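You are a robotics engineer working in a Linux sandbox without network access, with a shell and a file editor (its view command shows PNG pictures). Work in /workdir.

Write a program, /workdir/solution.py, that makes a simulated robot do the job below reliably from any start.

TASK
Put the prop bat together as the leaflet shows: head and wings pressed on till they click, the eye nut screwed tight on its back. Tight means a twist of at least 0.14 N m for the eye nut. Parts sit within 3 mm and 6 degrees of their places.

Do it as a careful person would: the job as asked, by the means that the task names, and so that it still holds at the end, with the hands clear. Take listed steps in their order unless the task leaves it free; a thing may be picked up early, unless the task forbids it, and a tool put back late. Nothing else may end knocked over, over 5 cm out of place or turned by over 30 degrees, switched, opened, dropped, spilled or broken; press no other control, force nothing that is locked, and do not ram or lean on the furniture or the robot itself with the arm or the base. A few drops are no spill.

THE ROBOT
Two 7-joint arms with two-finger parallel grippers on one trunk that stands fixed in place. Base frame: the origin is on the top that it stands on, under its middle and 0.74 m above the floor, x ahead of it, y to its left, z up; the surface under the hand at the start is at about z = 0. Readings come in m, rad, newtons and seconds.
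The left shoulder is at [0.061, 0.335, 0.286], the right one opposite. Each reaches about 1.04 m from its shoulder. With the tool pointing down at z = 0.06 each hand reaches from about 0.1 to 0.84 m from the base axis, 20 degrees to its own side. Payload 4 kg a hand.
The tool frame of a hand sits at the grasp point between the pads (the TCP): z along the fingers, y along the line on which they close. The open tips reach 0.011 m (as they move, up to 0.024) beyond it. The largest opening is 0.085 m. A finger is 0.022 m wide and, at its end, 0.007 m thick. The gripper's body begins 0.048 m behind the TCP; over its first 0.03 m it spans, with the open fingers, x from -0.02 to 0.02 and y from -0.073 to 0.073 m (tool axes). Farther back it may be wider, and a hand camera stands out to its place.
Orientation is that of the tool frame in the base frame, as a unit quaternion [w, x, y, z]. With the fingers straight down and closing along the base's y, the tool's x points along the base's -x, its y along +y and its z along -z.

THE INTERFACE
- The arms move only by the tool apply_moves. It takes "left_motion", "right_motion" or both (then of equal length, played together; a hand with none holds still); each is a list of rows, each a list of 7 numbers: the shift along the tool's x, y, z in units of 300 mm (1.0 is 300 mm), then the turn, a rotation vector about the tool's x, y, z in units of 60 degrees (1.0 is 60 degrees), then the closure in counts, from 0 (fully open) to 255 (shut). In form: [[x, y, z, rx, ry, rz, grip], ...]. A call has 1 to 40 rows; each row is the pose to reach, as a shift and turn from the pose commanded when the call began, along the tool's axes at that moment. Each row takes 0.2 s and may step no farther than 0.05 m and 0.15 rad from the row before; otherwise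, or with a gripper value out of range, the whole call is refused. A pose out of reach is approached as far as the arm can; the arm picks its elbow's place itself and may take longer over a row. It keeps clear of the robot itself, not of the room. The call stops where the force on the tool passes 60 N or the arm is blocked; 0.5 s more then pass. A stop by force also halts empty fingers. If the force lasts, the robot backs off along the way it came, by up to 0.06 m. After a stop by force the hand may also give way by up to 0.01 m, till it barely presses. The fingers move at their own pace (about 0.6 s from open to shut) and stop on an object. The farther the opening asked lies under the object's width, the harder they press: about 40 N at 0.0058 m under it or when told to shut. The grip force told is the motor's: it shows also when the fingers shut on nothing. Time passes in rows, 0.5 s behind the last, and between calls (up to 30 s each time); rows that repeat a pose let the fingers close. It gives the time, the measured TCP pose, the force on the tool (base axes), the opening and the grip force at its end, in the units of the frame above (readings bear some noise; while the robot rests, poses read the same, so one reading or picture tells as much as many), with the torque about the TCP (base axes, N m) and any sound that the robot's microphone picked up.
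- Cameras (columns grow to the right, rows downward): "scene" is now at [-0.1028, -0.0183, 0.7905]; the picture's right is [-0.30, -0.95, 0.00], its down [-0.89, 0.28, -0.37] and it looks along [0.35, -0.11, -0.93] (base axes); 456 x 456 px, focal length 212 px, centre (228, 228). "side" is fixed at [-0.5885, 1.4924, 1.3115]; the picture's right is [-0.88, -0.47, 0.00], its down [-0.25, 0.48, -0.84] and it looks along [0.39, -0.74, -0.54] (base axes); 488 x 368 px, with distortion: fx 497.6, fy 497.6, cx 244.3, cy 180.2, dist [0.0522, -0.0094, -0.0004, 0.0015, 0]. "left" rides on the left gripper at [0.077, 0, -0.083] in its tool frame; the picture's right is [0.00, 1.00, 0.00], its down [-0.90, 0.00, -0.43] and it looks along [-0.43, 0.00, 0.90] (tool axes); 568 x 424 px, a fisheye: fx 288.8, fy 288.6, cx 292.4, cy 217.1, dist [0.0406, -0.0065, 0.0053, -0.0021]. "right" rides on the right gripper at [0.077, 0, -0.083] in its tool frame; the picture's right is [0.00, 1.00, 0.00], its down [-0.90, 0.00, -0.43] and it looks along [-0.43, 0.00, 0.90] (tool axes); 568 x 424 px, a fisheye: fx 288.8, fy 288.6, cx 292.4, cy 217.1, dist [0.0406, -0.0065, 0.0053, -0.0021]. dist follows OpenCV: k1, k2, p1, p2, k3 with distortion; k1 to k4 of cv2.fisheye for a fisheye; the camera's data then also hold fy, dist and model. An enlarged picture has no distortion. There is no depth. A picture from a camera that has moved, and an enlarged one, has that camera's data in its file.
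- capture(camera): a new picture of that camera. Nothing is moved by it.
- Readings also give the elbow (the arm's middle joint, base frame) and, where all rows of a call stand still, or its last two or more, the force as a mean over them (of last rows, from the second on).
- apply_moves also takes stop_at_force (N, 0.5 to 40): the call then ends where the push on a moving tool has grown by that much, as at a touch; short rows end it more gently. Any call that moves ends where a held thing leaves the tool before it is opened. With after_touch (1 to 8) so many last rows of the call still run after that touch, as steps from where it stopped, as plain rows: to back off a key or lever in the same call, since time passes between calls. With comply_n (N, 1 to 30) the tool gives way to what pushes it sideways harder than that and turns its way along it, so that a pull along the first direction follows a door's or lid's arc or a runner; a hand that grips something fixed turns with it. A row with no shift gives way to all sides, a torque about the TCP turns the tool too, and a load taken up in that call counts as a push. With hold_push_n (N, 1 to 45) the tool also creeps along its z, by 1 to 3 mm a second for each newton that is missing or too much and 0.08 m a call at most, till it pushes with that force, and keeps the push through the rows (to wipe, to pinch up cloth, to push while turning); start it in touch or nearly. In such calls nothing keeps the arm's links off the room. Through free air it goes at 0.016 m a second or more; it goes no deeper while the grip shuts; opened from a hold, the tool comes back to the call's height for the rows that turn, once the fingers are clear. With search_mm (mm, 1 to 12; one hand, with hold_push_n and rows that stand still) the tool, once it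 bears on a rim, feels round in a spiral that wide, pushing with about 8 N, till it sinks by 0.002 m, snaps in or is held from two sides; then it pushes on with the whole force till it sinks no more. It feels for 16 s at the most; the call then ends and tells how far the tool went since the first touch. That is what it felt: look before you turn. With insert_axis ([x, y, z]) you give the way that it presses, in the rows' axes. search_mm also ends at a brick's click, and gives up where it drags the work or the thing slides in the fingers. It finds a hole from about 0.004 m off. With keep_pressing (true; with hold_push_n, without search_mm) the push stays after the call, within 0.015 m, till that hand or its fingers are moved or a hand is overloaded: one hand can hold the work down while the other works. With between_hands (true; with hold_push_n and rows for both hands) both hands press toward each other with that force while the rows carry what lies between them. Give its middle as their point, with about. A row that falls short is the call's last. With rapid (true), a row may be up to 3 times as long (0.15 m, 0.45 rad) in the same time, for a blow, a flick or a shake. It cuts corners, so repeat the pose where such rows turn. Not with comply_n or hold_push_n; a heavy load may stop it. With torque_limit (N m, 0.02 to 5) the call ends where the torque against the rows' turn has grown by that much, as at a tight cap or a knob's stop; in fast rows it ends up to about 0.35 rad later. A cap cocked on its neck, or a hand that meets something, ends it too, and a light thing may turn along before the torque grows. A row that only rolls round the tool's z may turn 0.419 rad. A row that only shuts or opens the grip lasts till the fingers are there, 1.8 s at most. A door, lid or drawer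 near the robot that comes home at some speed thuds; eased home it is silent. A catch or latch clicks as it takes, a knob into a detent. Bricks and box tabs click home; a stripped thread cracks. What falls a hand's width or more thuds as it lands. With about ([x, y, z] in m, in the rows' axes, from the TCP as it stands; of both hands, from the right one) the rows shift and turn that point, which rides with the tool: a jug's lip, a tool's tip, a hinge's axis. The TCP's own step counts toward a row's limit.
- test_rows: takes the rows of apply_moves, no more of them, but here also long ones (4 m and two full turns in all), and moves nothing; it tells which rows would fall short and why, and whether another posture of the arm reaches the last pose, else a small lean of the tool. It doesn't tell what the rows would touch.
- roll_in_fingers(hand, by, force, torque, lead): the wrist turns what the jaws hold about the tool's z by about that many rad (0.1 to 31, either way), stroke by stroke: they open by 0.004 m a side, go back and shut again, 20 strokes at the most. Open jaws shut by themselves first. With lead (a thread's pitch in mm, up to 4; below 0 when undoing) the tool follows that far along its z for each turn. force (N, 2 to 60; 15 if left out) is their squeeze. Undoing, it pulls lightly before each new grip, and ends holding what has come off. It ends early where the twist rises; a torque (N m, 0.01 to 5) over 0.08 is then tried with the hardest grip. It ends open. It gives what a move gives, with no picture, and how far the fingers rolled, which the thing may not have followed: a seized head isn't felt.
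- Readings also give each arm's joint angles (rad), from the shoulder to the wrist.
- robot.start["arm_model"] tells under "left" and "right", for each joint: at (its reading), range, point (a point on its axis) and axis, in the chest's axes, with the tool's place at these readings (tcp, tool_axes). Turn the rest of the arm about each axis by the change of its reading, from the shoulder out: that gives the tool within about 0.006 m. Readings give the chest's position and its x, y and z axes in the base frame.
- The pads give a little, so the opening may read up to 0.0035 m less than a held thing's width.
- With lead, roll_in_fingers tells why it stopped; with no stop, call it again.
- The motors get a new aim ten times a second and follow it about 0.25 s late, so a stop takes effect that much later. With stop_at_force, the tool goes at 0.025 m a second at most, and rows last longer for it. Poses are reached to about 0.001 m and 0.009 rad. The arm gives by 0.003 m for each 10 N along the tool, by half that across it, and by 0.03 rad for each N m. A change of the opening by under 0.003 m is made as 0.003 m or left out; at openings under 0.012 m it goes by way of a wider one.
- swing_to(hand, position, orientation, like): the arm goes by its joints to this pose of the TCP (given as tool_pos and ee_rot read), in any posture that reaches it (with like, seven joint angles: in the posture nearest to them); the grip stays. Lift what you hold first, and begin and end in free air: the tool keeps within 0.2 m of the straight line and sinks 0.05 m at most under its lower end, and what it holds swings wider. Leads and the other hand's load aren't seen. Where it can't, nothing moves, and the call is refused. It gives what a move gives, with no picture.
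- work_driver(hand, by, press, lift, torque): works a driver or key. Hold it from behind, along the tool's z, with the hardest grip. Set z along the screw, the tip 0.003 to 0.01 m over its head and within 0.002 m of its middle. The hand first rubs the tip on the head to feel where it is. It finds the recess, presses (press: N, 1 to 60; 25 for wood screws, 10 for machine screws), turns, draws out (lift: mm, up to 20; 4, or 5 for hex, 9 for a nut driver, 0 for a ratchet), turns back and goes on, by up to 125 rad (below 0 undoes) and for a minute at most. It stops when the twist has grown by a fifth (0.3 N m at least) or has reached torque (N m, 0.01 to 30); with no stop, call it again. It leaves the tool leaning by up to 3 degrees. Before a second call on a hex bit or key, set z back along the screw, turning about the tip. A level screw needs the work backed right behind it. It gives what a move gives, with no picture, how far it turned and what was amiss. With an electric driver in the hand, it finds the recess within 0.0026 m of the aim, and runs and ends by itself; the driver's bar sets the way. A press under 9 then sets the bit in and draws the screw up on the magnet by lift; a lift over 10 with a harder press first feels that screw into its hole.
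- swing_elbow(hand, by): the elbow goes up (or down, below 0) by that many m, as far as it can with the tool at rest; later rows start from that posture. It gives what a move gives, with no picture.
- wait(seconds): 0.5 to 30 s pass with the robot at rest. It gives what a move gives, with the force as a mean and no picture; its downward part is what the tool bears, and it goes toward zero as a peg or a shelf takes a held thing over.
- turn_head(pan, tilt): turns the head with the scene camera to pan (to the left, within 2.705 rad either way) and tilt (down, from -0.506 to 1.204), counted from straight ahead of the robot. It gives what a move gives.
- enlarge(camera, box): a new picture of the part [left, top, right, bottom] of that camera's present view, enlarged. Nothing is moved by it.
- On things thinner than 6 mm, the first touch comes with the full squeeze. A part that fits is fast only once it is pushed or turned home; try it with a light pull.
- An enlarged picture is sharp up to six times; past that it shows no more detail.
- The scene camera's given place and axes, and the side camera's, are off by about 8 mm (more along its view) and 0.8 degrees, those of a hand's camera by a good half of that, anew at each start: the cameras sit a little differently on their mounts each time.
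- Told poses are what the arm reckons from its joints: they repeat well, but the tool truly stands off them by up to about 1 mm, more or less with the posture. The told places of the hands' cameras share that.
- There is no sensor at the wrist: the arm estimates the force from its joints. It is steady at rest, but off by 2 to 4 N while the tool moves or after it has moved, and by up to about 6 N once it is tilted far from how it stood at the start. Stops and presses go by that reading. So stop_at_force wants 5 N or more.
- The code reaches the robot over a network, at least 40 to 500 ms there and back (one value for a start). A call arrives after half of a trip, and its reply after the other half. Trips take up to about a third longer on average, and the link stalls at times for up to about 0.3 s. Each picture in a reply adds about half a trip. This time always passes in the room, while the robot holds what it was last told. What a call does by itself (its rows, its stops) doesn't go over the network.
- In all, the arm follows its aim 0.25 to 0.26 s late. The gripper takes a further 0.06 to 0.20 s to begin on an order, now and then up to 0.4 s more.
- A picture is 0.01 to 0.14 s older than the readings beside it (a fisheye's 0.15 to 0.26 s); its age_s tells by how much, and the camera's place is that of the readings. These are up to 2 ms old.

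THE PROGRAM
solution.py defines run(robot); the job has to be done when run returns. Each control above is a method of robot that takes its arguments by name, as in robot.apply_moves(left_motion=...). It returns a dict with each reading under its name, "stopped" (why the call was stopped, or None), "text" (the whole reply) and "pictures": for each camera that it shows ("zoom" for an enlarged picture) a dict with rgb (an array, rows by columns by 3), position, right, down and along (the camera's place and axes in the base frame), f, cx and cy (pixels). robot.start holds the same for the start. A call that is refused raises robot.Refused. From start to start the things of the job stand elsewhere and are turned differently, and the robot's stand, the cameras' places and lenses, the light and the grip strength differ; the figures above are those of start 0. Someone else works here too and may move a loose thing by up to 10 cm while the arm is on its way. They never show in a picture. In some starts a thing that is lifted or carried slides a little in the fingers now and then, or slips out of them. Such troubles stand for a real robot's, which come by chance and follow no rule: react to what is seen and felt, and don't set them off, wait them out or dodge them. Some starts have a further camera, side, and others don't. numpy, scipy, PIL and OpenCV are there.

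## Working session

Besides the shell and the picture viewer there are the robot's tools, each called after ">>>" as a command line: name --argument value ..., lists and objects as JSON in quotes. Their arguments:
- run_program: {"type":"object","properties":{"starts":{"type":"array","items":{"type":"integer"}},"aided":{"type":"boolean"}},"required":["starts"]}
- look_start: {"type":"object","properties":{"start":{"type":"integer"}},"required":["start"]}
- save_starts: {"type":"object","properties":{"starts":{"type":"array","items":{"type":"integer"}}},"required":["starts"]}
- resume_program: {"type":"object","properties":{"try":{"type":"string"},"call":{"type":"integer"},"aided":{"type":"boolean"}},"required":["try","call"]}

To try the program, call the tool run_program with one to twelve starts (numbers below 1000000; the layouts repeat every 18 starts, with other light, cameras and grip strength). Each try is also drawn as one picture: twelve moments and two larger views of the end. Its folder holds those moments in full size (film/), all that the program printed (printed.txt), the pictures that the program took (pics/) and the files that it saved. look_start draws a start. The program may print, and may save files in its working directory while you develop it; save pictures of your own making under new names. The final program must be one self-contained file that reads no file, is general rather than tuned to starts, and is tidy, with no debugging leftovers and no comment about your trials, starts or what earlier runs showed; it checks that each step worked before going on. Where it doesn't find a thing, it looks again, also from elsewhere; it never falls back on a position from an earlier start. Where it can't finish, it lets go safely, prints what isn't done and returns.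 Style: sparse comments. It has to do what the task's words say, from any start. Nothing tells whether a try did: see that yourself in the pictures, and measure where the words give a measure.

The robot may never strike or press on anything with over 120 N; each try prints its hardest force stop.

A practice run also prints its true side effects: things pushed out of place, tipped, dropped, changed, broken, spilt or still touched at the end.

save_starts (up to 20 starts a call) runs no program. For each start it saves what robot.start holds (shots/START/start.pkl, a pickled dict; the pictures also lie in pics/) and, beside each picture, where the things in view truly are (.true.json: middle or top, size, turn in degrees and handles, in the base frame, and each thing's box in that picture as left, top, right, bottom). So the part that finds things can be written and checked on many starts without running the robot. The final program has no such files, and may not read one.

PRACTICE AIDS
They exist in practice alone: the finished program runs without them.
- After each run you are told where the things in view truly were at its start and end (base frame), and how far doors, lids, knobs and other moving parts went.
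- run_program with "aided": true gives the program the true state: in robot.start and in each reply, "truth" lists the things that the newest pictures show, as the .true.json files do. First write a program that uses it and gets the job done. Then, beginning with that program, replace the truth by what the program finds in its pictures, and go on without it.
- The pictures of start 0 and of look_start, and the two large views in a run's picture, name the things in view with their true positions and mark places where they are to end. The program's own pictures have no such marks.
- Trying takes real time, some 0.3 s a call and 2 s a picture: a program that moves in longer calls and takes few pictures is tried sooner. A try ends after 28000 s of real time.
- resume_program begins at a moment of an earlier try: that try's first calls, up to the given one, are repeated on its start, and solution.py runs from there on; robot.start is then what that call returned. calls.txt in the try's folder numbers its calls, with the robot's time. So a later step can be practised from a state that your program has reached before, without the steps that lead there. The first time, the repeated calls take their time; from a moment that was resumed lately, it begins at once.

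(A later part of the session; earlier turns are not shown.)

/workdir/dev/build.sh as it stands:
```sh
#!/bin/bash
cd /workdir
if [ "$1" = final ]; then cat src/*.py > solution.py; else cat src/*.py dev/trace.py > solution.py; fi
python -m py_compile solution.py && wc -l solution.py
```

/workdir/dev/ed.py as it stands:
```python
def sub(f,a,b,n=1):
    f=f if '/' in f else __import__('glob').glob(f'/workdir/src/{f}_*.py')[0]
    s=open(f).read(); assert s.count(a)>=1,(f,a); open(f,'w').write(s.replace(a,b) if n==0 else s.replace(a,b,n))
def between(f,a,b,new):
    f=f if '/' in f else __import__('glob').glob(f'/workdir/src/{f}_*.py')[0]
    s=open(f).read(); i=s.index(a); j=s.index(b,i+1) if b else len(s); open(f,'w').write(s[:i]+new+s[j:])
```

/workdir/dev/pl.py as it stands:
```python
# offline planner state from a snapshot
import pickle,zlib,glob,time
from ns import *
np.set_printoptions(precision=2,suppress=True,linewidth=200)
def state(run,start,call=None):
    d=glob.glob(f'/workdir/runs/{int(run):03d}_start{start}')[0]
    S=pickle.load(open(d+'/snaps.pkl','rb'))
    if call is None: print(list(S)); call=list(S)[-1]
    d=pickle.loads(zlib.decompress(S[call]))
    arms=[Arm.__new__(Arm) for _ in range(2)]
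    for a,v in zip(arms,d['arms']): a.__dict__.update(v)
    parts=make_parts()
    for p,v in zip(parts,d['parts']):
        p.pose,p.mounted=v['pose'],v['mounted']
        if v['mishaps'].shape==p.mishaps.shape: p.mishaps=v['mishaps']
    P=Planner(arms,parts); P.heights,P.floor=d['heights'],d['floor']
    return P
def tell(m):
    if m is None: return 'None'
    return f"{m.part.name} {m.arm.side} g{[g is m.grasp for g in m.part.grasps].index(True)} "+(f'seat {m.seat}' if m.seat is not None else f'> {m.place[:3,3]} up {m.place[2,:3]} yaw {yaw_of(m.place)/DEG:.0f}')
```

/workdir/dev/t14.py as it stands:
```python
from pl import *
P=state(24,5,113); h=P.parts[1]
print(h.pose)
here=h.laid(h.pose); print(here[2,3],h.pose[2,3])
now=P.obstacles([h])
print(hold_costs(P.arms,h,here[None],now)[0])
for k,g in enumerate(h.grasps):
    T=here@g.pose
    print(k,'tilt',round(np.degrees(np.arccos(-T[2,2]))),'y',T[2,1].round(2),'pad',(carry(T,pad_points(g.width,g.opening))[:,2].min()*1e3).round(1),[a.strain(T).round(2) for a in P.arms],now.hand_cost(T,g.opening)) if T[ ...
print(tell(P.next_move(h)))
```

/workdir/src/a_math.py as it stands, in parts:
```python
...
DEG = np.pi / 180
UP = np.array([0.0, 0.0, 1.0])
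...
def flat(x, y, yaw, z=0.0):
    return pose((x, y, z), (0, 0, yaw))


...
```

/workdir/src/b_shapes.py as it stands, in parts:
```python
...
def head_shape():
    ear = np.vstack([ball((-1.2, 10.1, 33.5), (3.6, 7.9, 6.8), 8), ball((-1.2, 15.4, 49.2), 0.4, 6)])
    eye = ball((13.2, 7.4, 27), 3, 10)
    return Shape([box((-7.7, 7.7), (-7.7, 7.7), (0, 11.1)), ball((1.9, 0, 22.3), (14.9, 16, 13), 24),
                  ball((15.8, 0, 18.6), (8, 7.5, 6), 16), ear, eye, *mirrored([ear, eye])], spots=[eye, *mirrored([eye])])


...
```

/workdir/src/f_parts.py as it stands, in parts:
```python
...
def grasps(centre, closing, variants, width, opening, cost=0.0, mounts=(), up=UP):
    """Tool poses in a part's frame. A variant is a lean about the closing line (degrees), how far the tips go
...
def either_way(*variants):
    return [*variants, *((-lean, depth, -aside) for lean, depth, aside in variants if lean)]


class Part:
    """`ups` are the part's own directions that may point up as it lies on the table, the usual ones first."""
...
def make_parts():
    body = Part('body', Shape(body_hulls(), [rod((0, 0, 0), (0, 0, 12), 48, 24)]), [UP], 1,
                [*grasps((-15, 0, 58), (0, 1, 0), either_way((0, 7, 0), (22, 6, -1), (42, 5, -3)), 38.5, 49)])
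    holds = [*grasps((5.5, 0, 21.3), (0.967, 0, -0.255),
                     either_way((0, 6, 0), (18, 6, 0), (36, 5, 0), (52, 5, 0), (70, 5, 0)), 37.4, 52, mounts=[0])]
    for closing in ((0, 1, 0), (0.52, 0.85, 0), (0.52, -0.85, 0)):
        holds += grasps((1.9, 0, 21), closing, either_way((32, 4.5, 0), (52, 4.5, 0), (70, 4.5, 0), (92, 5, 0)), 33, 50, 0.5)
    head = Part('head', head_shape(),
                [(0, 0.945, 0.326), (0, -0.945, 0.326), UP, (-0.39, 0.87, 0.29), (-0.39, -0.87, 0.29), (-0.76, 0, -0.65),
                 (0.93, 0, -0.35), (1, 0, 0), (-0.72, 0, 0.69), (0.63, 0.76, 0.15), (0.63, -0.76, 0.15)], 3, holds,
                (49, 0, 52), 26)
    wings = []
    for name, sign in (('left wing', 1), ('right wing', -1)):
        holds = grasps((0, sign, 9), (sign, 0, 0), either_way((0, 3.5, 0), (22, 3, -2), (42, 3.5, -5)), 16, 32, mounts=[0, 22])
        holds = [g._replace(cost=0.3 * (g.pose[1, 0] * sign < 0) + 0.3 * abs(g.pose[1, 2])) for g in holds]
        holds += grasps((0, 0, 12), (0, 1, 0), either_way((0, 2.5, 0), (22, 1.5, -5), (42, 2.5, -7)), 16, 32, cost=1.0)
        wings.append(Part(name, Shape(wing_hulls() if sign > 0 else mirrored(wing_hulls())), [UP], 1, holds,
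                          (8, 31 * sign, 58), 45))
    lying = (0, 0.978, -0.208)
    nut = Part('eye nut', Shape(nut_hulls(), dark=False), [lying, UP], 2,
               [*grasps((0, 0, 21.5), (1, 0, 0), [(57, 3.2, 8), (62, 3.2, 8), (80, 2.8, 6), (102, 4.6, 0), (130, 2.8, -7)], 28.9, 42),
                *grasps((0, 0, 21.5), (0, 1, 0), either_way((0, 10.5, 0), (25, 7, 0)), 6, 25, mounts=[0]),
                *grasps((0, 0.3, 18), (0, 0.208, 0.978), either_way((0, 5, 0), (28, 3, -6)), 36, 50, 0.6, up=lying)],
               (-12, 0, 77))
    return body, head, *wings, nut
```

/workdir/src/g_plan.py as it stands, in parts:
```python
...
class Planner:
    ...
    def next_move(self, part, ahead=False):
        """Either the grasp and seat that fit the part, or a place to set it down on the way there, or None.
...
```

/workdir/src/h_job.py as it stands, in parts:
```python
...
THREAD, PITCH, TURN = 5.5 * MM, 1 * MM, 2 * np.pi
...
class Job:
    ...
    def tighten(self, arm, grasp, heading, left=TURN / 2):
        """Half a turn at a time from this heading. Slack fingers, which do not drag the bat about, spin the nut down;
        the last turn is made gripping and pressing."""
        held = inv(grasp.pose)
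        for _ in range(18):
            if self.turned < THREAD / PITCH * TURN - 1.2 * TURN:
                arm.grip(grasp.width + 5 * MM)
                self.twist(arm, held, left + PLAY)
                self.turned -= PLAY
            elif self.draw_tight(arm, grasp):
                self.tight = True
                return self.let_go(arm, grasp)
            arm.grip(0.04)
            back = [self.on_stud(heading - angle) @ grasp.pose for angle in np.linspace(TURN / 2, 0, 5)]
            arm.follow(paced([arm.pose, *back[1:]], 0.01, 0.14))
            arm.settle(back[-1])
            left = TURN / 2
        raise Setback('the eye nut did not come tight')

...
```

```bash
cd /workdir && for s in 3 10; do echo "## $s"; grep -vE 'twist|nudge|touch_down|scan|calib' runs/024_start$s/trace.txt | sed -E 's/  */ /g; s/ q( [0-9.]+\/[0-9.]+){3,}/ q.../; s/; the commanded.*//' | cut -c1-170 | awk 'NR>6' | grep -vE 'take -> z|line_up' ; done
```

```text
## 3
 52 step head right g7 > [350. -20. 0.] y30 t0
 59 examine -> head [187.8 232.1 6.8] y-60 t70 pic 21 q 0.97/1.00 err [-0.7 -1.1 -0.8] yaw -0.1 tilt 70.1/71
 77 in_hand -> pic 22 q 1.00/0.72 moved [-0.8 0. -1.6] [ 4.7 -1. 2.2] err [ 0. -0.6 0.5] yaw -0.1 tilt 4.8/5 gap 36.8
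 86 step eye nut right g6 > [270. 140. 9.9] y57 t102
 94 examine -> eye nut [397.4 -86. 9.4] y87 t102 pic 23 q 0.89/1.00 err [ 0.7 0.1 -0.5] yaw 0.2 tilt 102.1/102
 113 in_hand -> pic 24 q 0.96/0.78 moved [-0.2 -0. -0.3] [-0.5 -0.1 -0.3] err [ 0.5 0.4 -0.6] yaw 0.2 tilt 102.2/102 gap 28.8
 119 step eye nut right g1 > [150. 180. 0.] y-90 t0
 127 examine -> eye nut [269.7 140.3 9.5] y57 t102 pic 25 q 0.93/1.00 err [ 0. 0.3 -0.4] yaw -0.3 tilt 102.1/102
 150 in_hand -> pic 26 q 0.57/0.61 0.89/0.62 moved [ 2.3 -0.5 -5. ] [-6.9 9.1 6. ] err [0.8 0.3 5.4] yaw 2.7 tilt 9.2/4 gap 28.3
 155 step head left g1 seat 0
 164 examine -> head [349.9 -19.9 -0.6] y30 t0 pic 27 q 1.00/1.00 err [-0.5 0.8 -0.9] yaw 0.3 tilt 0.2/0
 179 EVENT apply_moves stopped in row 17 (left hand): the held thing left the tool
 179 SETBACK in follow the left arm was held up
 190 examine -> head [203.8 -39.9 31.3] y19 t130 pic 29 q 0.94/1.00 err [-0.9 2.3 0.3] yaw -0.3 tilt 130.1/130
 190 NOPLAN next_move ['head', False] 0s
 190 step body left g0 > [ 370. -100. 0.] y-140 t0
 196 examine -> body [232.3 -95.2 -0.1] y-126 t0 pic 30 q 0.98/1.00 err [ 0.1 0.9 -0.1] yaw -0.3 tilt 0.2/0
 212 in_hand -> pic 31 q 0.99/0.39 moved [-0.4 -0.1 -0.3] [0.1 2.9 0.2] err [0.2 0.4 0.9] yaw -0.1 tilt 2.8/3 gap 36.8
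 221 step head left g25 > [ 150. -180. 5.6] y180 t46
 226 SETBACK in travel the left arm found no way
 226 step head left g24 > [190. -60. 5.6] y30 t46
 232 examine -> head [204.5 -42.3 31.6] y18 t131 pic 32 q 0.99/1.00 err [-0.1 -0.1 0.5] yaw -0.5 tilt 130.6/130
 249 in_hand -> pic 33 q 1.00/0.49 moved [-2.6 0.2 -1. ] [-0. -0.9 1.2] err [0.7 0.5 0.1] yaw 0.2 tilt 45.3/45 gap 29.9
 258 step head right g59 > [190. -60. 0.] y-90 t0
 267 examine -> head [189.6 -60.2 6.1] y30 t48 pic 34 q 1.00/1.00 err [-0.3 0.7 -0.4] yaw 0.6 tilt 48.1/47
 283 in_hand -> pic 35 q 1.00/0.57 moved [-0.6 0.2 -0.6] [-5.5 -0.3 4. ] err [ 0.6 -0. -0.7] yaw 1.9 tilt 6.8/7 gap 29.9
 292 step head left g0 seat 0
 301 examine -> head [189.1 -59.7 0.5] y-93 t0 pic 36 q 1.00/1.00 err [-0.2 -0.1 0.2] yaw -0.9 tilt 0.4/0
 317 in_hand -> pic 37 q 1.00/0.79 moved [-0.2 0.1 0.4] [ 0.2 -0.2 -0.1] err [ 0.4 0.6 -0.5] yaw -0.7 tilt 0.3/1 gap 37.3
 339 in_hand -> pic 39 q 1.00/0.63 moved [-0.7 0.1 -3. ] [ -7.3 -10.4 3.2] err [ 0.3 0.3 -0.4] yaw -1.2 tilt 13.3/14 gap 36.3
 354 EVENT apply_moves None ['heard: snap'] [36.3, 49.9]
 358 step left wing left g0 seat 0
 366 examine -> left wing [ 278.9 -224.7 -1.4] y165 t0 pic 41 q 0.47/1.00 0.98/1.00 err [-1.1 -0.2 -1.2] yaw -0.8 tilt 0.5/0
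 378 EVENT apply_moves stopped in row 3 (left hand): the held thing left the tool
 378 SETBACK in follow the left arm was held up
 389 examine -> left wing [ 278.5 -223. 0.1] y163 t0 pic 43 q... err [-1.6 0.9 -0.1] yaw -1.6 tilt 0.1/0
 389 step left wing left g0 seat 0
 395 examine -> left wing [ 278.9 -223.8 -1.1] y163 t0 pic 44 q 0.57/1.00 0.98/1.00 err [-1.1 0.2 -1.1] yaw -1.5 tilt 0.3/0
 406 SETBACK in take the left wing was not gripped well
 406 step left wing left g0 seat 0
 414 examine -> left wing None pic 45 q... guess err [ 71.9 -35.8 -1.1] yaw 5.5 tilt 0.3/0
 414 take -> None
 421 examine -> left wing [ 213. -187.6 0.1] y157 t0 pic 47 q 0.94/1.00 err [-1.3 2.5 -0.1] yaw -1.5 tilt 0.3/0
 421 step left wing left g0 seat 0
 427 examine -> left wing [ 213.4 -190.2 -0.3] y157 t0 pic 48 q 0.64/1.00 0.97/1.00 err [-0.9 -0.1 -0.4] yaw -1.5 tilt 0.3/0
 443 in_hand -> pic 49 q 0.17/0.71 0.93/0.81 moved [-0.3 0.1 1.2] [-0.2 -8.8 1. ] err [-1.2 -0.5 -0.3] yaw -1.2 tilt 8.8/10 gap 16.1
 462 EVENT apply_moves None ['heard: snap'] [16.1, 49.9]
 466 step right wing right g0 seat 0
 475 examine -> right wing [319.7 45.6 0.6] y137 t0 pic 51 q 0.94/1.00 err [0. 1.2 0.6] yaw 1.2 tilt 0.3/0
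 488 EVENT apply_moves stopped in row 3 (right hand): the held thing left the tool
 488 SETBACK in follow the right arm was held up
 500 examine -> right wing [318.1 44.4 0.3] y139 t0 pic 53 q 0.96/1.00 err [-0.7 2.2 -0. ] yaw 0.6 tilt 0.0/0
 500 step right wing right g2 seat 0
 507 examine -> right wing [318.8 43.2 0.3] y139 t0 pic 54 q 0.98/1.00 err [-0.3 1.3 0.1] yaw 1.0 tilt 0.1/0
 521 in_hand -> pic 55 q 0.89/0.50 moved [-0.3 0. 0.8] [-1.4 -1. -0.8] err [-0.3 -0.6 -1. ] yaw 0.6 tilt 1.7/0 gap 16.1
 538 EVENT apply_moves None ['heard: snap'] [84.9, 16.1]
 542 step eye nut right g10 seat 3
 550 examine -> eye nut [151.3 181.2 -0.1] y-92 t0 pic 57 q... err [0.3 1.2 0.6] yaw -0.2 tilt 0.0/0
 562 in_hand -> pic 58 q 1.00/0.14 moved [-0. -0.1 -3.1] [ 0.1 0.5 -0. ] err [0.5 0.9 0.6] yaw 0.0 tilt 0.6/1 gap 6.0
 583 held_fast -> True
 802 END [('head', True), ('left wing', True), ('right wing', True), ('eye nut', True)] True cpu 57 pics 111
## 10
 58 examine -> head [303.1 20.4 7.9] y169 t71 pic 20 q 0.98/1.00 err [ 0.4 0.3 -0. ] yaw 0.2 tilt 71.1/71
 75 in_hand -> pic 21 q 1.00/0.78 moved [-0.2 -0.1 0.8] [-0.6 -0.3 -0.2] err [ 0.2 -0.3 -0.1] yaw -0.2 tilt 0.7/0 gap 37.2
 81 step left wing left g0 > [ 110. -140. 0.] y120 t0
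 90 examine -> left wing [126.5 -91.2 0.8] y-145 t0 pic 22 q 0.96/1.00 err [ 1.2 -1. 0.4] yaw -0.4 tilt 0.1/0
 105 SETBACK in take the left wing was not gripped well
 105 step left wing left g2 > [350. 140. 0.] y-120 t0
 113 examine -> left wing None pic 23 q... guess err [ 52.2 -24. 0.4] yaw -0.4 tilt 0.1/0
 113 take -> None
 121 examine -> left wing [ 72.3 -67.5 1.2] y-146 t0 pic 25 q 0.88/1.00 err [-2.3 -0.5 0.4] yaw -0.7 tilt 0.5/0
 121 step eye nut right g1 > [430. 20. 0.] y30 t0
 127 examine -> eye nut [404.5 -15.8 9.6] y-163 t102 pic 26 q... err [ 0.1 -0.3 -0.3] yaw 0.0 tilt 102.1/102
 150 in_hand -> pic 27 q 0.92/0.67 moved [-0. 0.1 1.5] [0.1 3.7 0.1] err [ 1. -1. -0.5] yaw -0.9 tilt 3.9/0 gap 28.8
 159 step head right g0 seat 0
 167 examine -> head [309.7 60. 0.2] y30 t0 pic 28 q 1.00/1.00 err [ 0.3 -0.2 -0.1] yaw 0.3 tilt 0.3/0
 183 in_hand -> pic 29 q 1.00/0.79 moved [0. 0.1 0.1] [-0.3 -0.1 0.2] err [-0.5 -0.3 -0.1] yaw 0.4 tilt 0.4/1 gap 37.2
 196 EVENT apply_moves None ['heard: snap'] [85.3, 37.2]
 200 step left wing left g0 seat 0
 209 examine -> left wing [ 75.8 -67.9 0.9] y-146 t0 pic 31 q 0.99/1.00 err [ 0.9 -1.1 0.4] yaw -0.9 tilt 0.3/0
 226 in_hand -> pic 32 q 0.92/0.50 moved [-0.7 0.1 1. ] [-0.1 0.7 0.1] err [ 1.6 0.8 -0.6] yaw -1.2 tilt 1.1/1 gap 16.0
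 242 EVENT apply_moves None ['heard: snap'] [16.0, 51.9]
 246 step right wing left g0 seat 0
 254 examine -> right wing [ 332.6 -139.4 0.3] y96 t0 pic 34 q 0.98/1.00 err [1.1 0.9 0.2] yaw 1.0 tilt 0.3/0
 265 EVENT apply_moves stopped in row 5 (left hand): the held thing left the tool
 265 SETBACK in follow the left arm was held up
 277 examine -> right wing [ 295.7 -110.6 0.6] y79 t0 pic 36 q 0.98/1.00 err [-0.9 0.5 0.4] yaw 0.5 tilt 0.2/0
 277 step right wing left g2 seat 0
 284 examine -> right wing [ 298.2 -109.7 0.5] y78 t0 pic 37 q 0.97/1.00 err [1.5 1.3 0.4] yaw 0.4 tilt 0.3/0
 299 in_hand -> pic 38 q 0.89/0.25 moved [-0.2 0. 0.9] [-0.3 0.2 -0.5] err [1.5 0.4 0.3] yaw 0.4 tilt 0.4/1 gap 16.0
 311 EVENT apply_moves None ['heard: snap'] [16.0, 84.8]
 315 step eye nut left g10 seat 11
 323 examine -> eye nut [430. 22.7 0.1] y31 t0 pic 40 q... err [1. 0.7 0.8] yaw 0.0 tilt 0.1/0
 332 EVENT apply_moves stopped in row 3 (left hand): the held thing left the tool
 332 SETBACK in follow the left arm was held up
 343 examine -> eye nut [431.9 24.5 0. ] y-148 t0 pic 42 q 0.88/1.00 err [0.9 1.5 0.7] yaw -179.6 tilt 0.1/0
 343 step eye nut left g11 seat 0
 349 examine -> eye nut [431.8 24.1 -0.1] y-147 t0 pic 43 q... err [0.9 1.1 0.6] yaw -179.4 tilt 0.1/0
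 364 EVENT apply_moves stopped in row 7 (left hand): the held thing left the tool
 364 SETBACK in follow the left arm was held up
 375 examine -> eye nut [408.8 58.7 9.9] y-18 t102 pic 45 q... err [ 2. 2.3 -0. ] yaw -171.3 tilt 102.0/102
 375 step eye nut left g1 > [430. -20. 0.] y150 t0
 381 examine -> eye nut [409.8 56.5 9.6] y-26 t102 pic 46 q... err [ 0.7 1.1 -0.3] yaw -179.3 tilt 102.1/102
 400 in_hand -> pic 47 q 0.86/0.70 moved [-0.3 0.7 1. ] [0.6 3.9 0.1] err [2. 1.5 0.5] yaw 175.9 tilt 4.1/0 gap 28.8
 409 step eye nut right g11 seat 9
 418 examine -> eye nut [427.6 -22.4 0. ] y-26 t0 pic 48 q... err [-0.4 -0.4 0.7] yaw -0.4 tilt 0.0/0
 418 take -> None
 418 step eye nut right g10 seat 0
 426 examine -> eye nut [427.3 -22.5 -0.3] y-26 t0 pic 49 q... err [-0.7 -0.5 0.4] yaw -0.1 tilt 0.0/0
 439 EVENT apply_moves stopped in row 3 (right hand): the held thing left the tool
 439 SETBACK in follow the right arm was held up
 451 examine -> eye nut None pic 51 q... guess err [-409.4 -21.4 0.7] yaw 70.0 tilt 0.0/0
 457 examine -> eye nut None pic 53 q... guess err [-164.1 312.7 0.7] yaw 166.0 tilt 0.0/0
 462 examine -> eye nut [425.8 -21.2 0.1] y-29 t0 pic 55 q 0.92/1.00 err [-2.2 0.8 0.8] yaw 0.9 tilt 0.1/0
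 462 step eye nut right g10 seat 0
 468 examine -> eye nut [427.6 -21.3 -0.1] y-29 t0 pic 56 q... err [-0.4 0.7 0.6] yaw 0.9 tilt 0.0/0
 483 EVENT apply_moves stopped in row 6 (right hand): the held thing left the tool
 483 SETBACK in follow the right arm was held up
 495 examine -> eye nut [352.8 9.3 0. ] y160 t0 pic 58 q... err [0.8 1.3 0.7] yaw 180.0 tilt 0.1/0
 495 step eye nut right g11 seat 9
 502 examine -> eye nut [352.6 8.3 0. ] y160 t0 pic 59 q... err [0.6 0.3 0.7] yaw -179.9 tilt 0.1/0
 518 in_hand -> pic 60 q 1.00/0.19 moved [0.1 0.1 0.2] [-0.1 0.2 0. ] err [ 0.2 -0.1 0.5] yaw -179.8 tilt 0.2/1 gap 6.0
 541 held_fast -> True
 761 END [('head', True), ('left wing', True), ('right wing', True), ('eye nut', True)] True cpu 63 pics 113
```

```bash
cd /workdir/dev && cat > e9.py <<'EOF'
from ed import *
between('f','    for closing in ((0, 1, 0), (0.52',"    head = Part('head'",'''    for angle, width in ((22, 36), (-22, 36), (45, 33), (-45, 33), (68, 31.5), (-68, 31.5), (90, 31.5)):
        closing = np.array([np.cos(angle * DEG), np.sin(angle * DEG), 0])
        holds += grasps((1.9, 0, 21) + 0.7 * (width - 31.5) * closing, closing,
                        either_way((32, 4.5, 0), (52, 4.5, 0), (70, 4.5, 0), (92, 5, 0)), width, 52, 1 - abs(angle) / 180)
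''')
between('f',"    head = Part('head'","    wings = []",'''    sides = [(0, 0.945, 0.326), (-0.39, 0.87, 0.29), (-0.55, 0.83, 0), (0.63, 0.76, 0.15)]
    ups = [UP, *((x, sign * y, z) for x, y, z in sides for sign in (1, -1)),
           (-0.76, 0, -0.65), (0.93, 0, -0.35), (1, 0, 0), (-0.72, 0, 0.69)]
    head = Part('head', head_shape(), ups, 3, holds, (49, 0, 52), 26)
''')
sub('h','THREAD / PITCH * TURN - 1.2 * TURN','(THREAD / PITCH - 0.3) * TURN')
EOF
python e9.py && python t14.py | tail -1 && cat > t15.py <<'EOF'
from pl import *
P=state(24,5,113); h=P.parts[1]
rng=np.random.default_rng(0)
for r in h.rests:
    out=[]
    for k in range(4):
        h.pose=flat(rng.uniform(0.2,0.45),rng.uniform(-0.1,0.2),rng.uniform(0,7))@r
        t=time.process_time(); seq=[]
        for n in range(5):
            m=P.next_move(h)
            if m is None: seq.append('None'); break
            if m.seat is not None: seq.append('ok'); break
            seq.append('g%d>%d'%([g is m.grasp for g in h.grasps].index(True),np.argmax([q[2,:3]@m.place[2,:3] for q in h.rests]))); h.pose=m.place
        out.append(' '.join(seq)+' %.0fs'%(time.process_time()-t))
    print(r[2,:3],out)
EOF
python t15.py
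```

```text
head left g53 > [ 0.27 -0.14  0.  ] up [0. 0. 1.] yaw 60
[0. 0. 1.] ['g2>0 ok 1s', 'ok 1s', 'ok 1s', 'g115>0 ok 1s']
[0.   0.95 0.33] ['g7>0 ok 2s', 'g7>0 ok 2s', 'g5>0 ok 2s', 'g7>0 ok 2s']
[ 0.   -0.95  0.33] ['g12>0 ok 2s', 'g17>2 g12>0 ok 3s', 'g13>0 ok 2s', 'g12>0 ok 2s']
[-0.39  0.87  0.29] ['g19>0 ok 2s', 'g53>0 ok 2s', 'g53>0 ok 2s', 'g53>0 ok 2s']
[-0.39 -0.87  0.29] ['g42>0 ok 2s', 'g78>4 g76>0 ok 3s', 'g42>0 ok 2s', 'g42>0 ok 2s']
[-0.55  0.83  0.  ] ['g53>0 ok 2s', 'g53>0 ok 2s', 'g57>5 g50>0 ok 2s', 'g53>0 ok 2s']
[-0.55 -0.83  0.  ] ['g76>0 ok 2s', 'g76>0 ok 2s', 'g81>6 g75>0 ok 3s', 'g81>6 g75>0 ok 3s']
[0.63 0.76 0.15] ['g69>0 ok 2s', 'None 0s', 'g66>0 ok 2s', 'g66>0 ok 2s']
[ 0.63 -0.76  0.15] ['g64>8 g60>0 ok 3s', 'g60>0 ok 2s', 'g60>0 ok 2s', 'g59>0 ok 2s']
[-0.76  0.   -0.65] ['g121>12 g114>0 ok 4s', 'g121>12 g114>0 ok 4s', 'None 0s', 'g120>12 g114>0 ok 4s']
[ 0.94  0.   -0.35] ['g129>11 g124>0 ok 5s', 'g128>11 g124>0 ok 5s', 'g129>11 g124>0 ok 5s', 'g128>11 g124>0 ok 5s']
[1. 0. 0.] ['g128>11 g123>0 ok 2s', 'g128>11 g124>0 ok 4s', 'g129>11 g124>0 ok 3s', 'g124>0 ok 2s']
[-0.72  0.    0.69] ['g117>0 ok 3s', 'g114>0 ok 2s', 'g115>0 ok 2s', 'g106>0 ok 2s']
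```

```bash
cd /workdir && dev/build.sh
```

```text
1527 solution.py
```

>>> run_program --starts '[0,2,4,6,8,11,12,13,14,15,16,17]' --aided true

```text
start 0: the program ran to its end; ended at 830 s after 473 calls; force stops 0; side effects: none; picture: runs/025_start0/film.png
truly, at the start (base frame, m): bat body middle [0.372, 0.096, 0.042], turned -109.0 degrees; bat head middle [0.088, 0.071, 0.016], turned 66.0 degrees; left bat wing middle [0.212, -0.065, 0.008], turned 85.0 degrees; right bat wing middle [0.322, -0.298, 0.008], turned 179.0 degrees; eye nut middle [0.244, -0.215, 0.006], turned 155.0 degrees; small headstone middle [0.33, 0.215, 0.044], turned -90.0 degrees; bat leaflet middle [0.603, -0.097, 0.133], turned -98.0 degrees; finial middle [0.267, 0.187, 0.024], turned 90.0 degrees; finial middle [0.267, 0.245, 0.024], turned 90.0 degrees; finial middle [0.211, 0.187, 0.024], turned 90.0 degrees; finial middle [0.211, 0.245, 0.024], turned 90.0 degrees; fence leaflet middle [0.614, 0.42, 0.133], turned -90.0 degrees; fence cross rail middle [0.33, 0.42, 0.006], turned -90.0 degrees
truly, at the end (base frame, m): bat body middle [0.349, 0.042, 0.042], turned -130.0 degrees; bat head middle [0.314, -0.001, 0.077], turned -129.0 degrees; left bat wing middle [0.418, -0.022, 0.066], turned -130.0 degrees; right bat wing middle [0.274, 0.1, 0.066], turned -131.0 degrees; eye nut middle [0.356, 0.05, 0.096], turned 134.0 degrees; tall picket middle [0.278, 0.653, 0.089], turned -90.0 degrees; short picket middle [0.222, 0.653, 0.074], turned -90.0 degrees; tall picket middle [0.278, 0.597, 0.089], turned -90.0 degrees; short picket middle [0.222, 0.597, 0.074], turned -90.0 degrees
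the body is not where it was
The bat is assembled.

start 2: the program ran to its end; ended at 1022 s after 653 calls; force stops 0; side effects: none; picture: runs/025_start2/film.png
truly, at the start (base frame, m): bat body middle [0.15, -0.225, 0.042], turned -1.0 degrees; bat head middle [0.323, -0.244, 0.016], turned -115.0 degrees; left bat wing middle [0.176, -0.455, 0.008], turned -134.0 degrees; right bat wing middle [0.29, -0.072, 0.008], turned 164.0 degrees; eye nut middle [0.31, -0.425, 0.006], turned 90.0 degrees; bat leaflet middle [0.554, -0.225, 0.133], turned -84.0 degrees; small headstone middle [0.33, 0.115, 0.044], turned -90.0 degrees; finial middle [0.267, 0.087, 0.024], turned 90.0 degrees; finial middle [0.267, 0.145, 0.024], turned 90.0 degrees; finial middle [0.211, 0.087, 0.024], turned 90.0 degrees
truly, at the end (base frame, m): bat body middle [0.146, -0.124, 0.042], turned -24.0 degrees; bat head middle [0.198, -0.146, 0.077], turned -24.0 degrees; left bat wing middle [0.188, -0.039, 0.066], turned -23.0 degrees; right bat wing middle [0.113, -0.213, 0.066], turned -24.0 degrees; eye nut middle [0.136, -0.12, 0.096], turned -89.0 degrees; tall picket middle [0.278, 0.553, 0.089], turned -90.0 degrees; short picket middle [0.222, 0.553, 0.074], turned -90.0 degrees; tall picket middle [0.278, 0.497, 0.089], turned -90.0 degrees; short picket middle [0.222, 0.497, 0.074], turned -90.0 degrees
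the left arm found no way
the left arm found no way
the left arm found no way
the left arm found no way
the left arm found no way
The bat is assembled.

start 4: the program ran to its end; ended at 1246 s after 737 calls; force stops 0; side effects: none; picture: runs/025_start4/film.png
truly, at the start (base frame, m): bat body middle [0.428, -0.182, 0.042], turned -72.0 degrees; bat head middle [0.363, -0.019, 0.016], turned 10.0 degrees; left bat wing middle [0.229, -0.154, 0.008], turned 23.0 degrees; right bat wing middle [0.1, 0.052, 0.008], turned 178.0 degrees; eye nut middle [0.21, -0.336, 0.006], turned -116.0 degrees; bat leaflet middle [0.617, 0.007, 0.133], turned -91.0 degrees
truly, at the end (base frame, m): bat body middle [0.387, -0.163, 0.042], turned -44.0 degrees; bat head middle [0.428, -0.202, 0.077], turned -43.0 degrees; left bat wing middle [0.456, -0.098, 0.066], turned -43.0 degrees; right bat wing middle [0.326, -0.235, 0.066], turned -44.0 degrees; eye nut middle [0.38, -0.156, 0.096], turned 26.0 degrees; tall picket middle [0.278, 0.697, 0.089], turned -90.0 degrees; short picket middle [0.222, 0.697, 0.074], turned -90.0 degrees
the right arm was held up
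the right arm was held up
the right arm was held up
the right arm was held up
The bat is assembled.

start 6: the program ran to its end; ended at 446 s after 255 calls; force stops 0; side effects: none; picture: runs/025_start6/film.png
truly, at the start (base frame, m): bat body middle [0.203, -0.557, 0.042], turned -119.0 degrees; bat head middle [0.341, -0.53, 0.016], turned 75.0 degrees; left bat wing middle [0.106, -0.717, 0.008], turned 112.0 degrees; right bat wing middle [0.198, -0.333, 0.008], turned -158.0 degrees; eye nut middle [0.373, -0.668, 0.006], turned -26.0 degrees; fence leaflet middle [0.614, 0.02, 0.133], turned -90.0 degrees; small headstone middle [0.33, -0.185, 0.044], turned -90.0 degrees; bat leaflet middle [0.596, -0.521, 0.133], turned -89.0 degrees; fence cross rail middle [0.33, 0.02, 0.006], turned -90.0 degrees; finial middle [0.267, -0.155, 0.024], turned 90.0 degrees; finial middle [0.267, -0.213, 0.024], turned 90.0 degrees; finial middle [0.211, -0.155, 0.024], turned 90.0 degrees; tall picket middle [0.278, 0.197, 0.089], turned -90.0 degrees; finial middle [0.211, -0.213, 0.024], turned 90.0 degrees
truly, at the end (base frame, m): bat body middle [0.203, -0.558, 0.042], turned -118.0 degrees; bat head middle [0.177, -0.608, 0.077], turned -118.0 degrees; left bat wing middle [0.285, -0.607, 0.066], turned -118.0 degrees; right bat wing middle [0.118, -0.518, 0.066], turned -119.0 degrees; eye nut middle [0.373, -0.668, 0.006], turned -26.0 degrees
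Not done: eye nut

start 8: the program ran to its end; ended at 718 s after 551 calls; force stops 0; side effects: none; picture: runs/025_start8/film.png
truly, at the start (base frame, m): bat body middle [0.103, -0.185, 0.042], turned 136.0 degrees; bat head middle [0.295, -0.099, 0.016], turned 20.0 degrees; left bat wing middle [0.293, -0.266, 0.008], turned -116.0 degrees; right bat wing middle [0.287, 0.018, 0.008], turned -131.0 degrees; eye nut middle [0.219, -0.114, 0.006], turned 77.0 degrees; bat leaflet middle [0.593, -0.122, 0.133], turned -95.0 degrees; small headstone middle [0.33, 0.215, 0.044], turned -90.0 degrees; finial middle [0.267, 0.187, 0.024], turned 90.0 degrees
truly, at the end (base frame, m): bat body middle [0.149, -0.161, 0.042], turned 81.0 degrees; bat head middle [0.158, -0.106, 0.077], turned 81.0 degrees; left bat wing middle [0.202, -0.324, 0.008], turned 148.0 degrees; right bat wing middle [0.287, 0.018, 0.008], turned -131.0 degrees; eye nut middle [0.219, -0.114, 0.006], turned 77.0 degrees; bat leaflet middle [0.593, -0.122, 0.133], turned -95.0 degrees
the left arm found no way
the left arm found no way
the left arm found no way
the left arm found no way
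the left arm found no way
the left arm found no way
the left arm found no way
the left arm found no way
the left arm found no way
the left arm found no way
the left arm found no way
the left arm could not rise
the left arm could not rise
the left arm could not rise
Stopped: the left arm could not rise
Not done: left wing, right wing, eye nut

start 11: the program ran to its end; ended at 1017 s after 612 calls; force stops 0; side effects: none; picture: runs/025_start11/film.png
truly, at the start (base frame, m): bat body middle [0.323, 0.11, 0.042], turned 158.0 degrees; bat head middle [0.188, -0.031, 0.016], turned -84.0 degrees; left bat wing middle [0.424, -0.277, 0.008], turned 28.0 degrees; right bat wing middle [0.188, -0.196, 0.008], turned 52.0 degrees; eye nut middle [0.285, -0.032, 0.006], turned -148.0 degrees; bat leaflet middle [0.615, 0.061, 0.133], turned -93.0 degrees; small headstone middle [0.33, 0.315, 0.044], turned -90.0 degrees
truly, at the end (base frame, m): bat body middle [0.324, 0.112, 0.042], turned 133.0 degrees; bat head middle [0.287, 0.154, 0.078], turned 132.0 degrees; left bat wing middle [0.251, 0.052, 0.066], turned 132.0 degrees; right bat wing middle [0.391, 0.178, 0.066], turned 131.0 degrees; eye nut middle [0.331, 0.104, 0.096], turned -54.0 degrees; tall picket middle [0.278, 0.753, 0.089], turned -90.0 degrees; tall picket middle [0.278, 0.697, 0.089], turned -90.0 degrees
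the body is not where it was
the body is not where it was
the body is not where it was
the left arm was held up
The bat is assembled.

start 12: the program ran to its end; ended at 980 s after 542 calls; force stops 0; side effects: none; picture: runs/025_start12/film.png
truly, at the start (base frame, m): bat body middle [0.383, -0.009, 0.042], turned -91.0 degrees; bat head middle [0.276, 0.037, 0.016], turned 110.0 degrees; left bat wing middle [0.123, -0.186, 0.008], turned 40.0 degrees; right bat wing middle [0.22, 0.174, 0.008], turned -61.0 degrees; eye nut middle [0.419, -0.221, 0.006], turned -157.0 degrees; bat leaflet middle [0.563, 0.006, 0.133], turned -89.0 degrees; small headstone middle [0.33, 0.315, 0.044], turned -90.0 degrees; finial middle [0.267, 0.287, 0.024], turned 90.0 degrees; finial middle [0.267, 0.345, 0.024], turned 90.0 degrees; finial middle [0.211, 0.287, 0.024], turned 90.0 degrees; finial middle [0.211, 0.345, 0.024], turned 90.0 degrees
truly, at the end (base frame, m): bat body middle [0.395, -0.039, 0.042], turned 177.0 degrees; bat head middle [0.339, -0.037, 0.078], turned 178.0 degrees; left bat wing middle [0.385, -0.133, 0.066], turned 178.0 degrees; right bat wing middle [0.393, 0.055, 0.066], turned 178.0 degrees; eye nut middle [0.405, -0.04, 0.096], turned 37.0 degrees; tall picket middle [0.278, 0.753, 0.089], turned -90.0 degrees; tall picket middle [0.278, 0.697, 0.089], turned -90.0 degrees; short picket middle [0.222, 0.753, 0.074], turned -90.0 degrees; short picket middle [0.222, 0.697, 0.074], turned -90.0 degrees
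the body is not where it was
The bat is assembled.

start 13: the program ran to its end; ended at 396 s after 283 calls; force stops 0; side effects: none; picture: runs/025_start13/film.png
truly, at the start (base frame, m): bat body middle [0.378, -0.144, 0.042], turned -117.0 degrees; bat head middle [0.341, 0.234, 0.016], turned 19.0 degrees; left bat wing middle [0.195, -0.065, 0.008], turned -4.0 degrees; right bat wing middle [0.343, 0.096, 0.008], turned -167.0 degrees; eye nut middle [0.163, -0.273, 0.006], turned -132.0 degrees; bat leaflet middle [0.607, 0.05, 0.133], turned -91.0 degrees; small headstone middle [0.33, 0.315, 0.044], turned -90.0 degrees; finial middle [0.267, 0.287, 0.024], turned 90.0 degrees; finial middle [0.211, 0.287, 0.024], turned 90.0 degrees; finial middle [0.267, 0.345, 0.024], turned 90.0 degrees; finial middle [0.211, 0.345, 0.024], turned 90.0 degrees
truly, at the end (base frame, m): bat body middle [0.378, -0.144, 0.042], turned -117.0 degrees; bat head middle [0.395, 0.18, 0.025], turned 0.0 degrees; left bat wing middle [0.138, -0.177, 0.008], turned 121.0 degrees; right bat wing middle [0.292, 0.168, 0.008], turned -165.0 degrees; eye nut middle [0.158, -0.268, 0.006], turned -122.0 degrees
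the left arm found no way
the left arm could not rise
the left arm could not rise
the left arm could not rise
the left arm could not rise
the left arm could not rise
the left arm could not rise
the left arm could not rise
the left arm could not rise
the left arm could not rise
the left arm could not rise
the left arm could not rise
the left arm could not rise
the left arm could not rise
the left arm could not rise
Stopped: the left arm could not rise
Not done: head, left wing, right wing, eye nut

start 14: the program ran to its end; ended at 790 s after 494 calls; force stops 0; side effects: none; picture: runs/025_start14/film.png
truly, at the start (base frame, m): bat body middle [0.171, 0.148, 0.042], turned 174.0 degrees; bat head middle [0.375, 0.145, 0.016], turned -93.0 degrees; left bat wing middle [0.086, -0.189, 0.008], turned -174.0 degrees; right bat wing middle [0.412, 0.008, 0.008], turned 50.0 degrees; eye nut middle [0.132, -0.013, 0.006], turned -120.0 degrees; small headstone middle [0.33, 0.265, 0.044], turned -90.0 degrees; fence leaflet middle [0.614, 0.47, 0.133], turned -90.0 degrees; finial middle [0.267, 0.295, 0.024], turned 90.0 degrees; finial middle [0.267, 0.237, 0.024], turned 90.0 degrees; bat leaflet middle [0.624, -0.066, 0.133], turned -92.0 degrees; fence cross rail middle [0.33, 0.47, 0.006], turned -90.0 degrees; finial middle [0.211, 0.295, 0.024], turned 90.0 degrees; finial middle [0.211, 0.237, 0.024], turned 90.0 degrees; tall picket middle [0.278, 0.647, 0.089], turned -90.0 degrees
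truly, at the end (base frame, m): bat body middle [0.171, 0.145, 0.042], turned -145.0 degrees; bat head middle [0.125, 0.112, 0.077], turned -144.0 degrees; left bat wing middle [0.222, 0.066, 0.066], turned -144.0 degrees; right bat wing middle [0.112, 0.219, 0.066], turned -145.0 degrees; eye nut middle [0.179, 0.151, 0.096], turned 60.0 degrees; tall picket middle [0.278, 0.703, 0.089], turned -90.0 degrees; tall picket middle [0.278, 0.647, 0.089], turned -90.0 degrees; short picket middle [0.222, 0.703, 0.074], turned -90.0 degrees; short picket middle [0.222, 0.647, 0.074], turned -90.0 degrees
The bat is assembled.

start 15: the program ran to its end; ended at 1380 s after 796 calls; force stops 0; side effects: none; picture: runs/025_start15/film.png
truly, at the start (base frame, m): bat body middle [0.244, -0.166, 0.042], turned 175.0 degrees; bat head middle [0.257, 0.097, 0.016], turned 101.0 degrees; left bat wing middle [0.293, -0.002, 0.008], turned -85.0 degrees; right bat wing middle [0.126, 0.152, 0.008], turned -131.0 degrees; eye nut middle [0.326, -0.283, 0.006], turned 35.0 degrees; bat leaflet middle [0.571, -0.157, 0.133], turned -105.0 degrees; small headstone middle [0.33, 0.315, 0.044], turned -90.0 degrees
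truly, at the end (base frame, m): bat body middle [0.245, -0.165, 0.042], turned 152.0 degrees; bat head middle [0.195, -0.14, 0.078], turned 154.0 degrees; left bat wing middle [0.196, -0.246, 0.066], turned 152.0 degrees; right bat wing middle [0.285, -0.079, 0.066], turned 152.0 degrees; eye nut middle [0.254, -0.17, 0.096], turned -65.0 degrees
the right arm was held up
the right arm was held up
the body is not where it was
the left arm was held up
the body is not where it was
the body is not where it was
the body is not where it was
the body is not where it was
The bat is assembled.

start 16: the program ran to its end; ended at 1117 s after 686 calls; force stops 0; side effects: none; picture: runs/025_start16/film.png
truly, at the start (base frame, m): bat body middle [0.165, -0.004, 0.042], turned -101.0 degrees; bat head middle [0.25, 0.148, 0.016], turned 48.0 degrees; left bat wing middle [0.401, -0.14, 0.008], turned -2.0 degrees; right bat wing middle [0.125, 0.193, 0.008], turned -9.0 degrees; eye nut middle [0.2, -0.256, 0.006], turned -86.0 degrees; bat leaflet middle [0.618, -0.071, 0.133], turned -89.0 degrees; small headstone middle [0.33, 0.315, 0.044], turned -90.0 degrees; finial middle [0.267, 0.287, 0.024], turned 90.0 degrees; finial middle [0.267, 0.345, 0.024], turned 90.0 degrees; finial middle [0.211, 0.287, 0.024], turned 90.0 degrees; finial middle [0.211, 0.345, 0.024], turned 90.0 degrees
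truly, at the end (base frame, m): bat body middle [0.193, -0.001, 0.042], turned -164.0 degrees; bat head middle [0.139, -0.017, 0.078], turned -163.0 degrees; left bat wing middle [0.214, -0.093, 0.066], turned -165.0 degrees; right bat wing middle [0.163, 0.089, 0.066], turned -164.0 degrees; eye nut middle [0.203, 0.002, 0.096], turned -19.0 degrees; tall picket middle [0.278, 0.697, 0.089], turned -90.0 degrees; short picket middle [0.222, 0.697, 0.074], turned -90.0 degrees
the left arm was held up
the body is not where it was
the left arm was held up
The bat is assembled.

start 17: the program ran to its end; ended at 1096 s after 762 calls; force stops 0; side effects: none; picture: runs/025_start17/film.png
truly, at the start (base frame, m): bat body middle [0.237, -0.123, 0.042], turned -178.0 degrees; bat head middle [0.346, 0.085, 0.016], turned -48.0 degrees; left bat wing middle [0.241, -0.312, 0.008], turned -105.0 degrees; right bat wing middle [0.224, 0.053, 0.008], turned 166.0 degrees; eye nut middle [0.357, -0.111, 0.006], turned -133.0 degrees; bat leaflet middle [0.566, -0.03, 0.133], turned -93.0 degrees; small headstone middle [0.28, 0.215, 0.044], turned -90.0 degrees; fence leaflet middle [0.564, 0.42, 0.133], turned -90.0 degrees; finial middle [0.217, 0.187, 0.024], turned 90.0 degrees
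truly, at the end (base frame, m): bat body middle [0.235, -0.115, 0.042], turned 170.0 degrees; bat head middle [0.378, 0.06, 0.014], turned -17.0 degrees; left bat wing middle [0.222, -0.254, 0.008], turned -102.0 degrees; right bat wing middle [0.168, 0.087, 0.008], turned 120.0 degrees; eye nut middle [0.389, -0.018, 0.018], turned 33.0 degrees; tall picket middle [0.228, 0.653, 0.089], turned -90.0 degrees; tall picket middle [0.228, 0.597, 0.089], turned -90.0 degrees; short picket middle [0.172, 0.597, 0.074], turned -90.0 degrees
the left arm found no way
the left wing was not gripped well
the left arm found no way
the left arm found no way
the left arm found no way
the head was not gripped well
the head was not gripped well
the head was not gripped well
the head was not gripped well
the head was not gripped well
the head was not gripped well
the head was not gripped well
the head was not gripped well
the head was not gripped well
the head was not gripped well
the head was not gripped well
the head was not gripped well
Not done: head, left wing, right wing, eye nut
```

```bash
cd /workdir && cat > dev/tr.sh <<'EOF'
#!/bin/bash
# tr.sh run start from to [exclude]
awk -v a=$3 -v b=$4 '$1>=a && $1<=b' /workdir/runs/$(printf %03d $1)_start$2/trace.txt | grep -vE "${5:-twist|nudge|touch_down|calib}" | sed -E 's/  */ /g; s/ q( [0-9.]+\/[0-9.]+){4,}/ q.../; s/; the commanded.*//' | cut -c1-${W:-190}
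EOF
chmod +x dev/tr.sh; for s in 2 8 13 17; do echo "## $s"; grep -E 'TEST|REFUSED' runs/025_start$s/trace.txt | sed -E 's/  */ /g' | cut -c1-420 | head -3; done; echo; dev/tr.sh 25 6 200 260
```

```text
## 2
 88 TEST left hand would fall short: row 12, 13, 14, 15, 16 (row 12: joint 6 at its end (1 is at the shoulder); short by 0.004 m and 0.087 rad; another posture of the arm reaches the last pose) [ 1.8 0.8 -0.1 1.4 0.5 1. 1. ] [-1.8 0.8 0. 1.4 -0.4 1. -1.1] [-1.3 1. 0. 1.1 0.1 1.5 0.3]
 90 TEST left hand would fall short: row 12, 13, 14, 15, 16 (row 12: joint 6 at its end (1 is at the shoulder); short by 0.004 m and 0.087 rad; another posture of the arm reaches the last pose) [ 1.8 0.8 -0.1 1.4 0.5 1. 1. ] [-1.8 0.8 0. 1.4 -0.4 1. -1.1] [-1.3 1. 0. 1.1 0.1 1.5 0.3]
 110 TEST left hand would fall short: row 5, 6 (row 5: the arm would meet the other arm; short by 0.086 m and 0.0 rad; no clear posture reaches the last pose from here; it does with the tool turned by [-0.14, -0.175, 0.122] rad about the base axes) [ 1.2 0.5 0. 1.1 -0. 1.6 -0.9] [-1.2 0.5 0. 1.1 0. 1.6 0.9] [-1.2 0.9 0. 1.3 0.7 1.3 0.9]
## 8
 520 TEST left hand would fall short: row 2, 3, 4, 5, 6, 7, 8, 9, 10, 11, 12, 13, 14, 15 (row 2: the arm would meet the other arm; short by 0.013 m and 0.0 rad; another posture of the arm reaches the last pose) [ 1.3 1.4 -0.8 0.5 1. 1.8 0.5] [-1.4 1.3 0. 0.5 -0.2 1.6 -0.7] [-1.6 0.4 0. 1.9 -0.5 0.8 -1.4]
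 522 TEST left hand would fall short: row 2, 3, 4, 5, 6, 7, 8, 9, 10, 11, 12, 13, 14, 15 (row 2: the arm would meet the other arm; short by 0.013 m and 0.0 rad; another posture of the arm reaches the last pose) [ 1.3 1.3 -0.4 0.5 0.6 1.7 0.6] [-1.4 1.3 0. 0.5 -0.2 1.6 -0.7] [-1.6 0.4 0. 1.9 -0.5 0.8 -1.4]
 536 TEST left hand would fall short: row 2, 3, 4, 5 (row 2: the arm would meet the other arm; short by 0.071 m and 0.0 rad; another posture of the arm reaches the last pose) [ 1.4 1.3 -0.3 0.5 0.6 1.7 0.6] [-1.4 1.3 0. 0.5 -0.2 1.7 -0.7] [-1.4 0.5 0. 1.1 0. 1.6 -0.7]
## 13
 149 TEST left hand would fall short: row 2, 3, 4, 5, 6, 7, 8, 9, 10 (row 2: the arm would meet the other arm; short by 0.041 m and 0.0 rad; another posture of the arm reaches the last pose) [ 1.4 1. 0. 1.2 -0. 1. -2.2] [-1.4 1. 0. 1.2 -0. 1. 2.2] [-1.3 1. 0. 1.2 0. 1. -0.5]
 151 TEST left hand would fall short: row 2, 3, 4, 5, 6, 7, 8, 9, 10 (row 2: the arm would meet the other arm; short by 0.041 m and 0.0 rad; another posture of the arm reaches the last pose) [ 1.4 1. 0. 1.2 -0. 1. -2.2] [-1.4 1. 0. 1.2 -0. 1. 2.2] [-1.3 1. 0. 1.2 0. 1. -0.5]
 153 TEST left hand would fall short: row 2, 3, 4, 5, 6, 7 (row 2: the arm would meet the other arm; short by 0.037 m and 0.0 rad; another posture of the arm reaches the last pose) [ 1.4 1. 0. 1.2 -0. 1. -2.2] [-1.4 1. 0. 1.2 -0. 1. 2.2] [-1.4 1. 0. 1.2 -0. 1. 2.2]
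## 17
 164 TEST left hand would fall short: row 6, 7, 8 (row 6: joint 6 at its end (1 is at the shoulder); short by 0.009 m and 0.017 rad; another posture of the arm reaches the last pose) [ 1.1 1.1 -0.2 1. -0.2 1.3 -1. ] [-1.2 1. 0. 1. 0.3 1.3 0.9] [-1.7 0.8 0. 1.5 -0.4 1. -0.7]
 166 TEST left hand would fall short: row 6, 7, 8 (row 6: joint 6 at its end (1 is at the shoulder); short by 0.01 m and 0.017 rad; another posture of the arm reaches the last pose) [ 1.1 1.1 -0.2 1. -0.2 1.3 -1. ] [-1.2 1. 0. 1. 0.3 1.3 0.9] [-1.7 0.8 0. 1.5 -0.4 1. -0.7]
 276 TEST left hand would fall short: row 6, 7 (row 6: joint 6 at its end (1 is at the shoulder); short by 0.041 m and 0.035 rad; another posture of the arm reaches the last pose) [1.2 1.1 0.2 1. 0.3 1.5 0.6] [-1.1 1.1 0. 1. -0.4 1.6 -0.5] [-1.2 1.2 0. 1.2 -1.9 0.7 2.4]

 203 EVENT apply_moves None ['heard: snap'] [32.0, 16.1]
 207 step right wing right g0 seat 0
 215 examine -> right wing [ 389.7 -380.4 0.2] y-149 t0 pic 35 q... err [-0.6 -0.9 -0.1] yaw 1.3 tilt 0.0/0
 227 take -> z 29.9 F [-1.2 -1.4 0.4] gap 16.1 g 42 off [-0.5 0. -0.1] [-0. -0.4 -0.1] q3 -0.1
 234 in_hand -> pic 36 q 0.82/0.70 moved [ 0.6 0. -0.2] [-2.4 -1.7 -0.8] err [-1.3 0. -1.8] yaw 0.9 tilt 2.8/0 gap 16.1
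 241 line_up -> pic 37 q 0.95/0.47 body err [-0.9 -0.1 0.7] yaw 0.2 tilt 0.1/0 off [-0. -0.2 13.3] home z 88.2 z 101.5 F [-1.5 -0.7 0.2] gap 16.1 g 43
 248 EVENT apply_moves None ['heard: snap'] [32.0, 16.1]
 252 NOPLAN next_move ['eye nut', False] 0s
 255 END [('head', True), ('left wing', True), ('right wing', True), ('eye nut', False)] False cpu 38 pics 37
```

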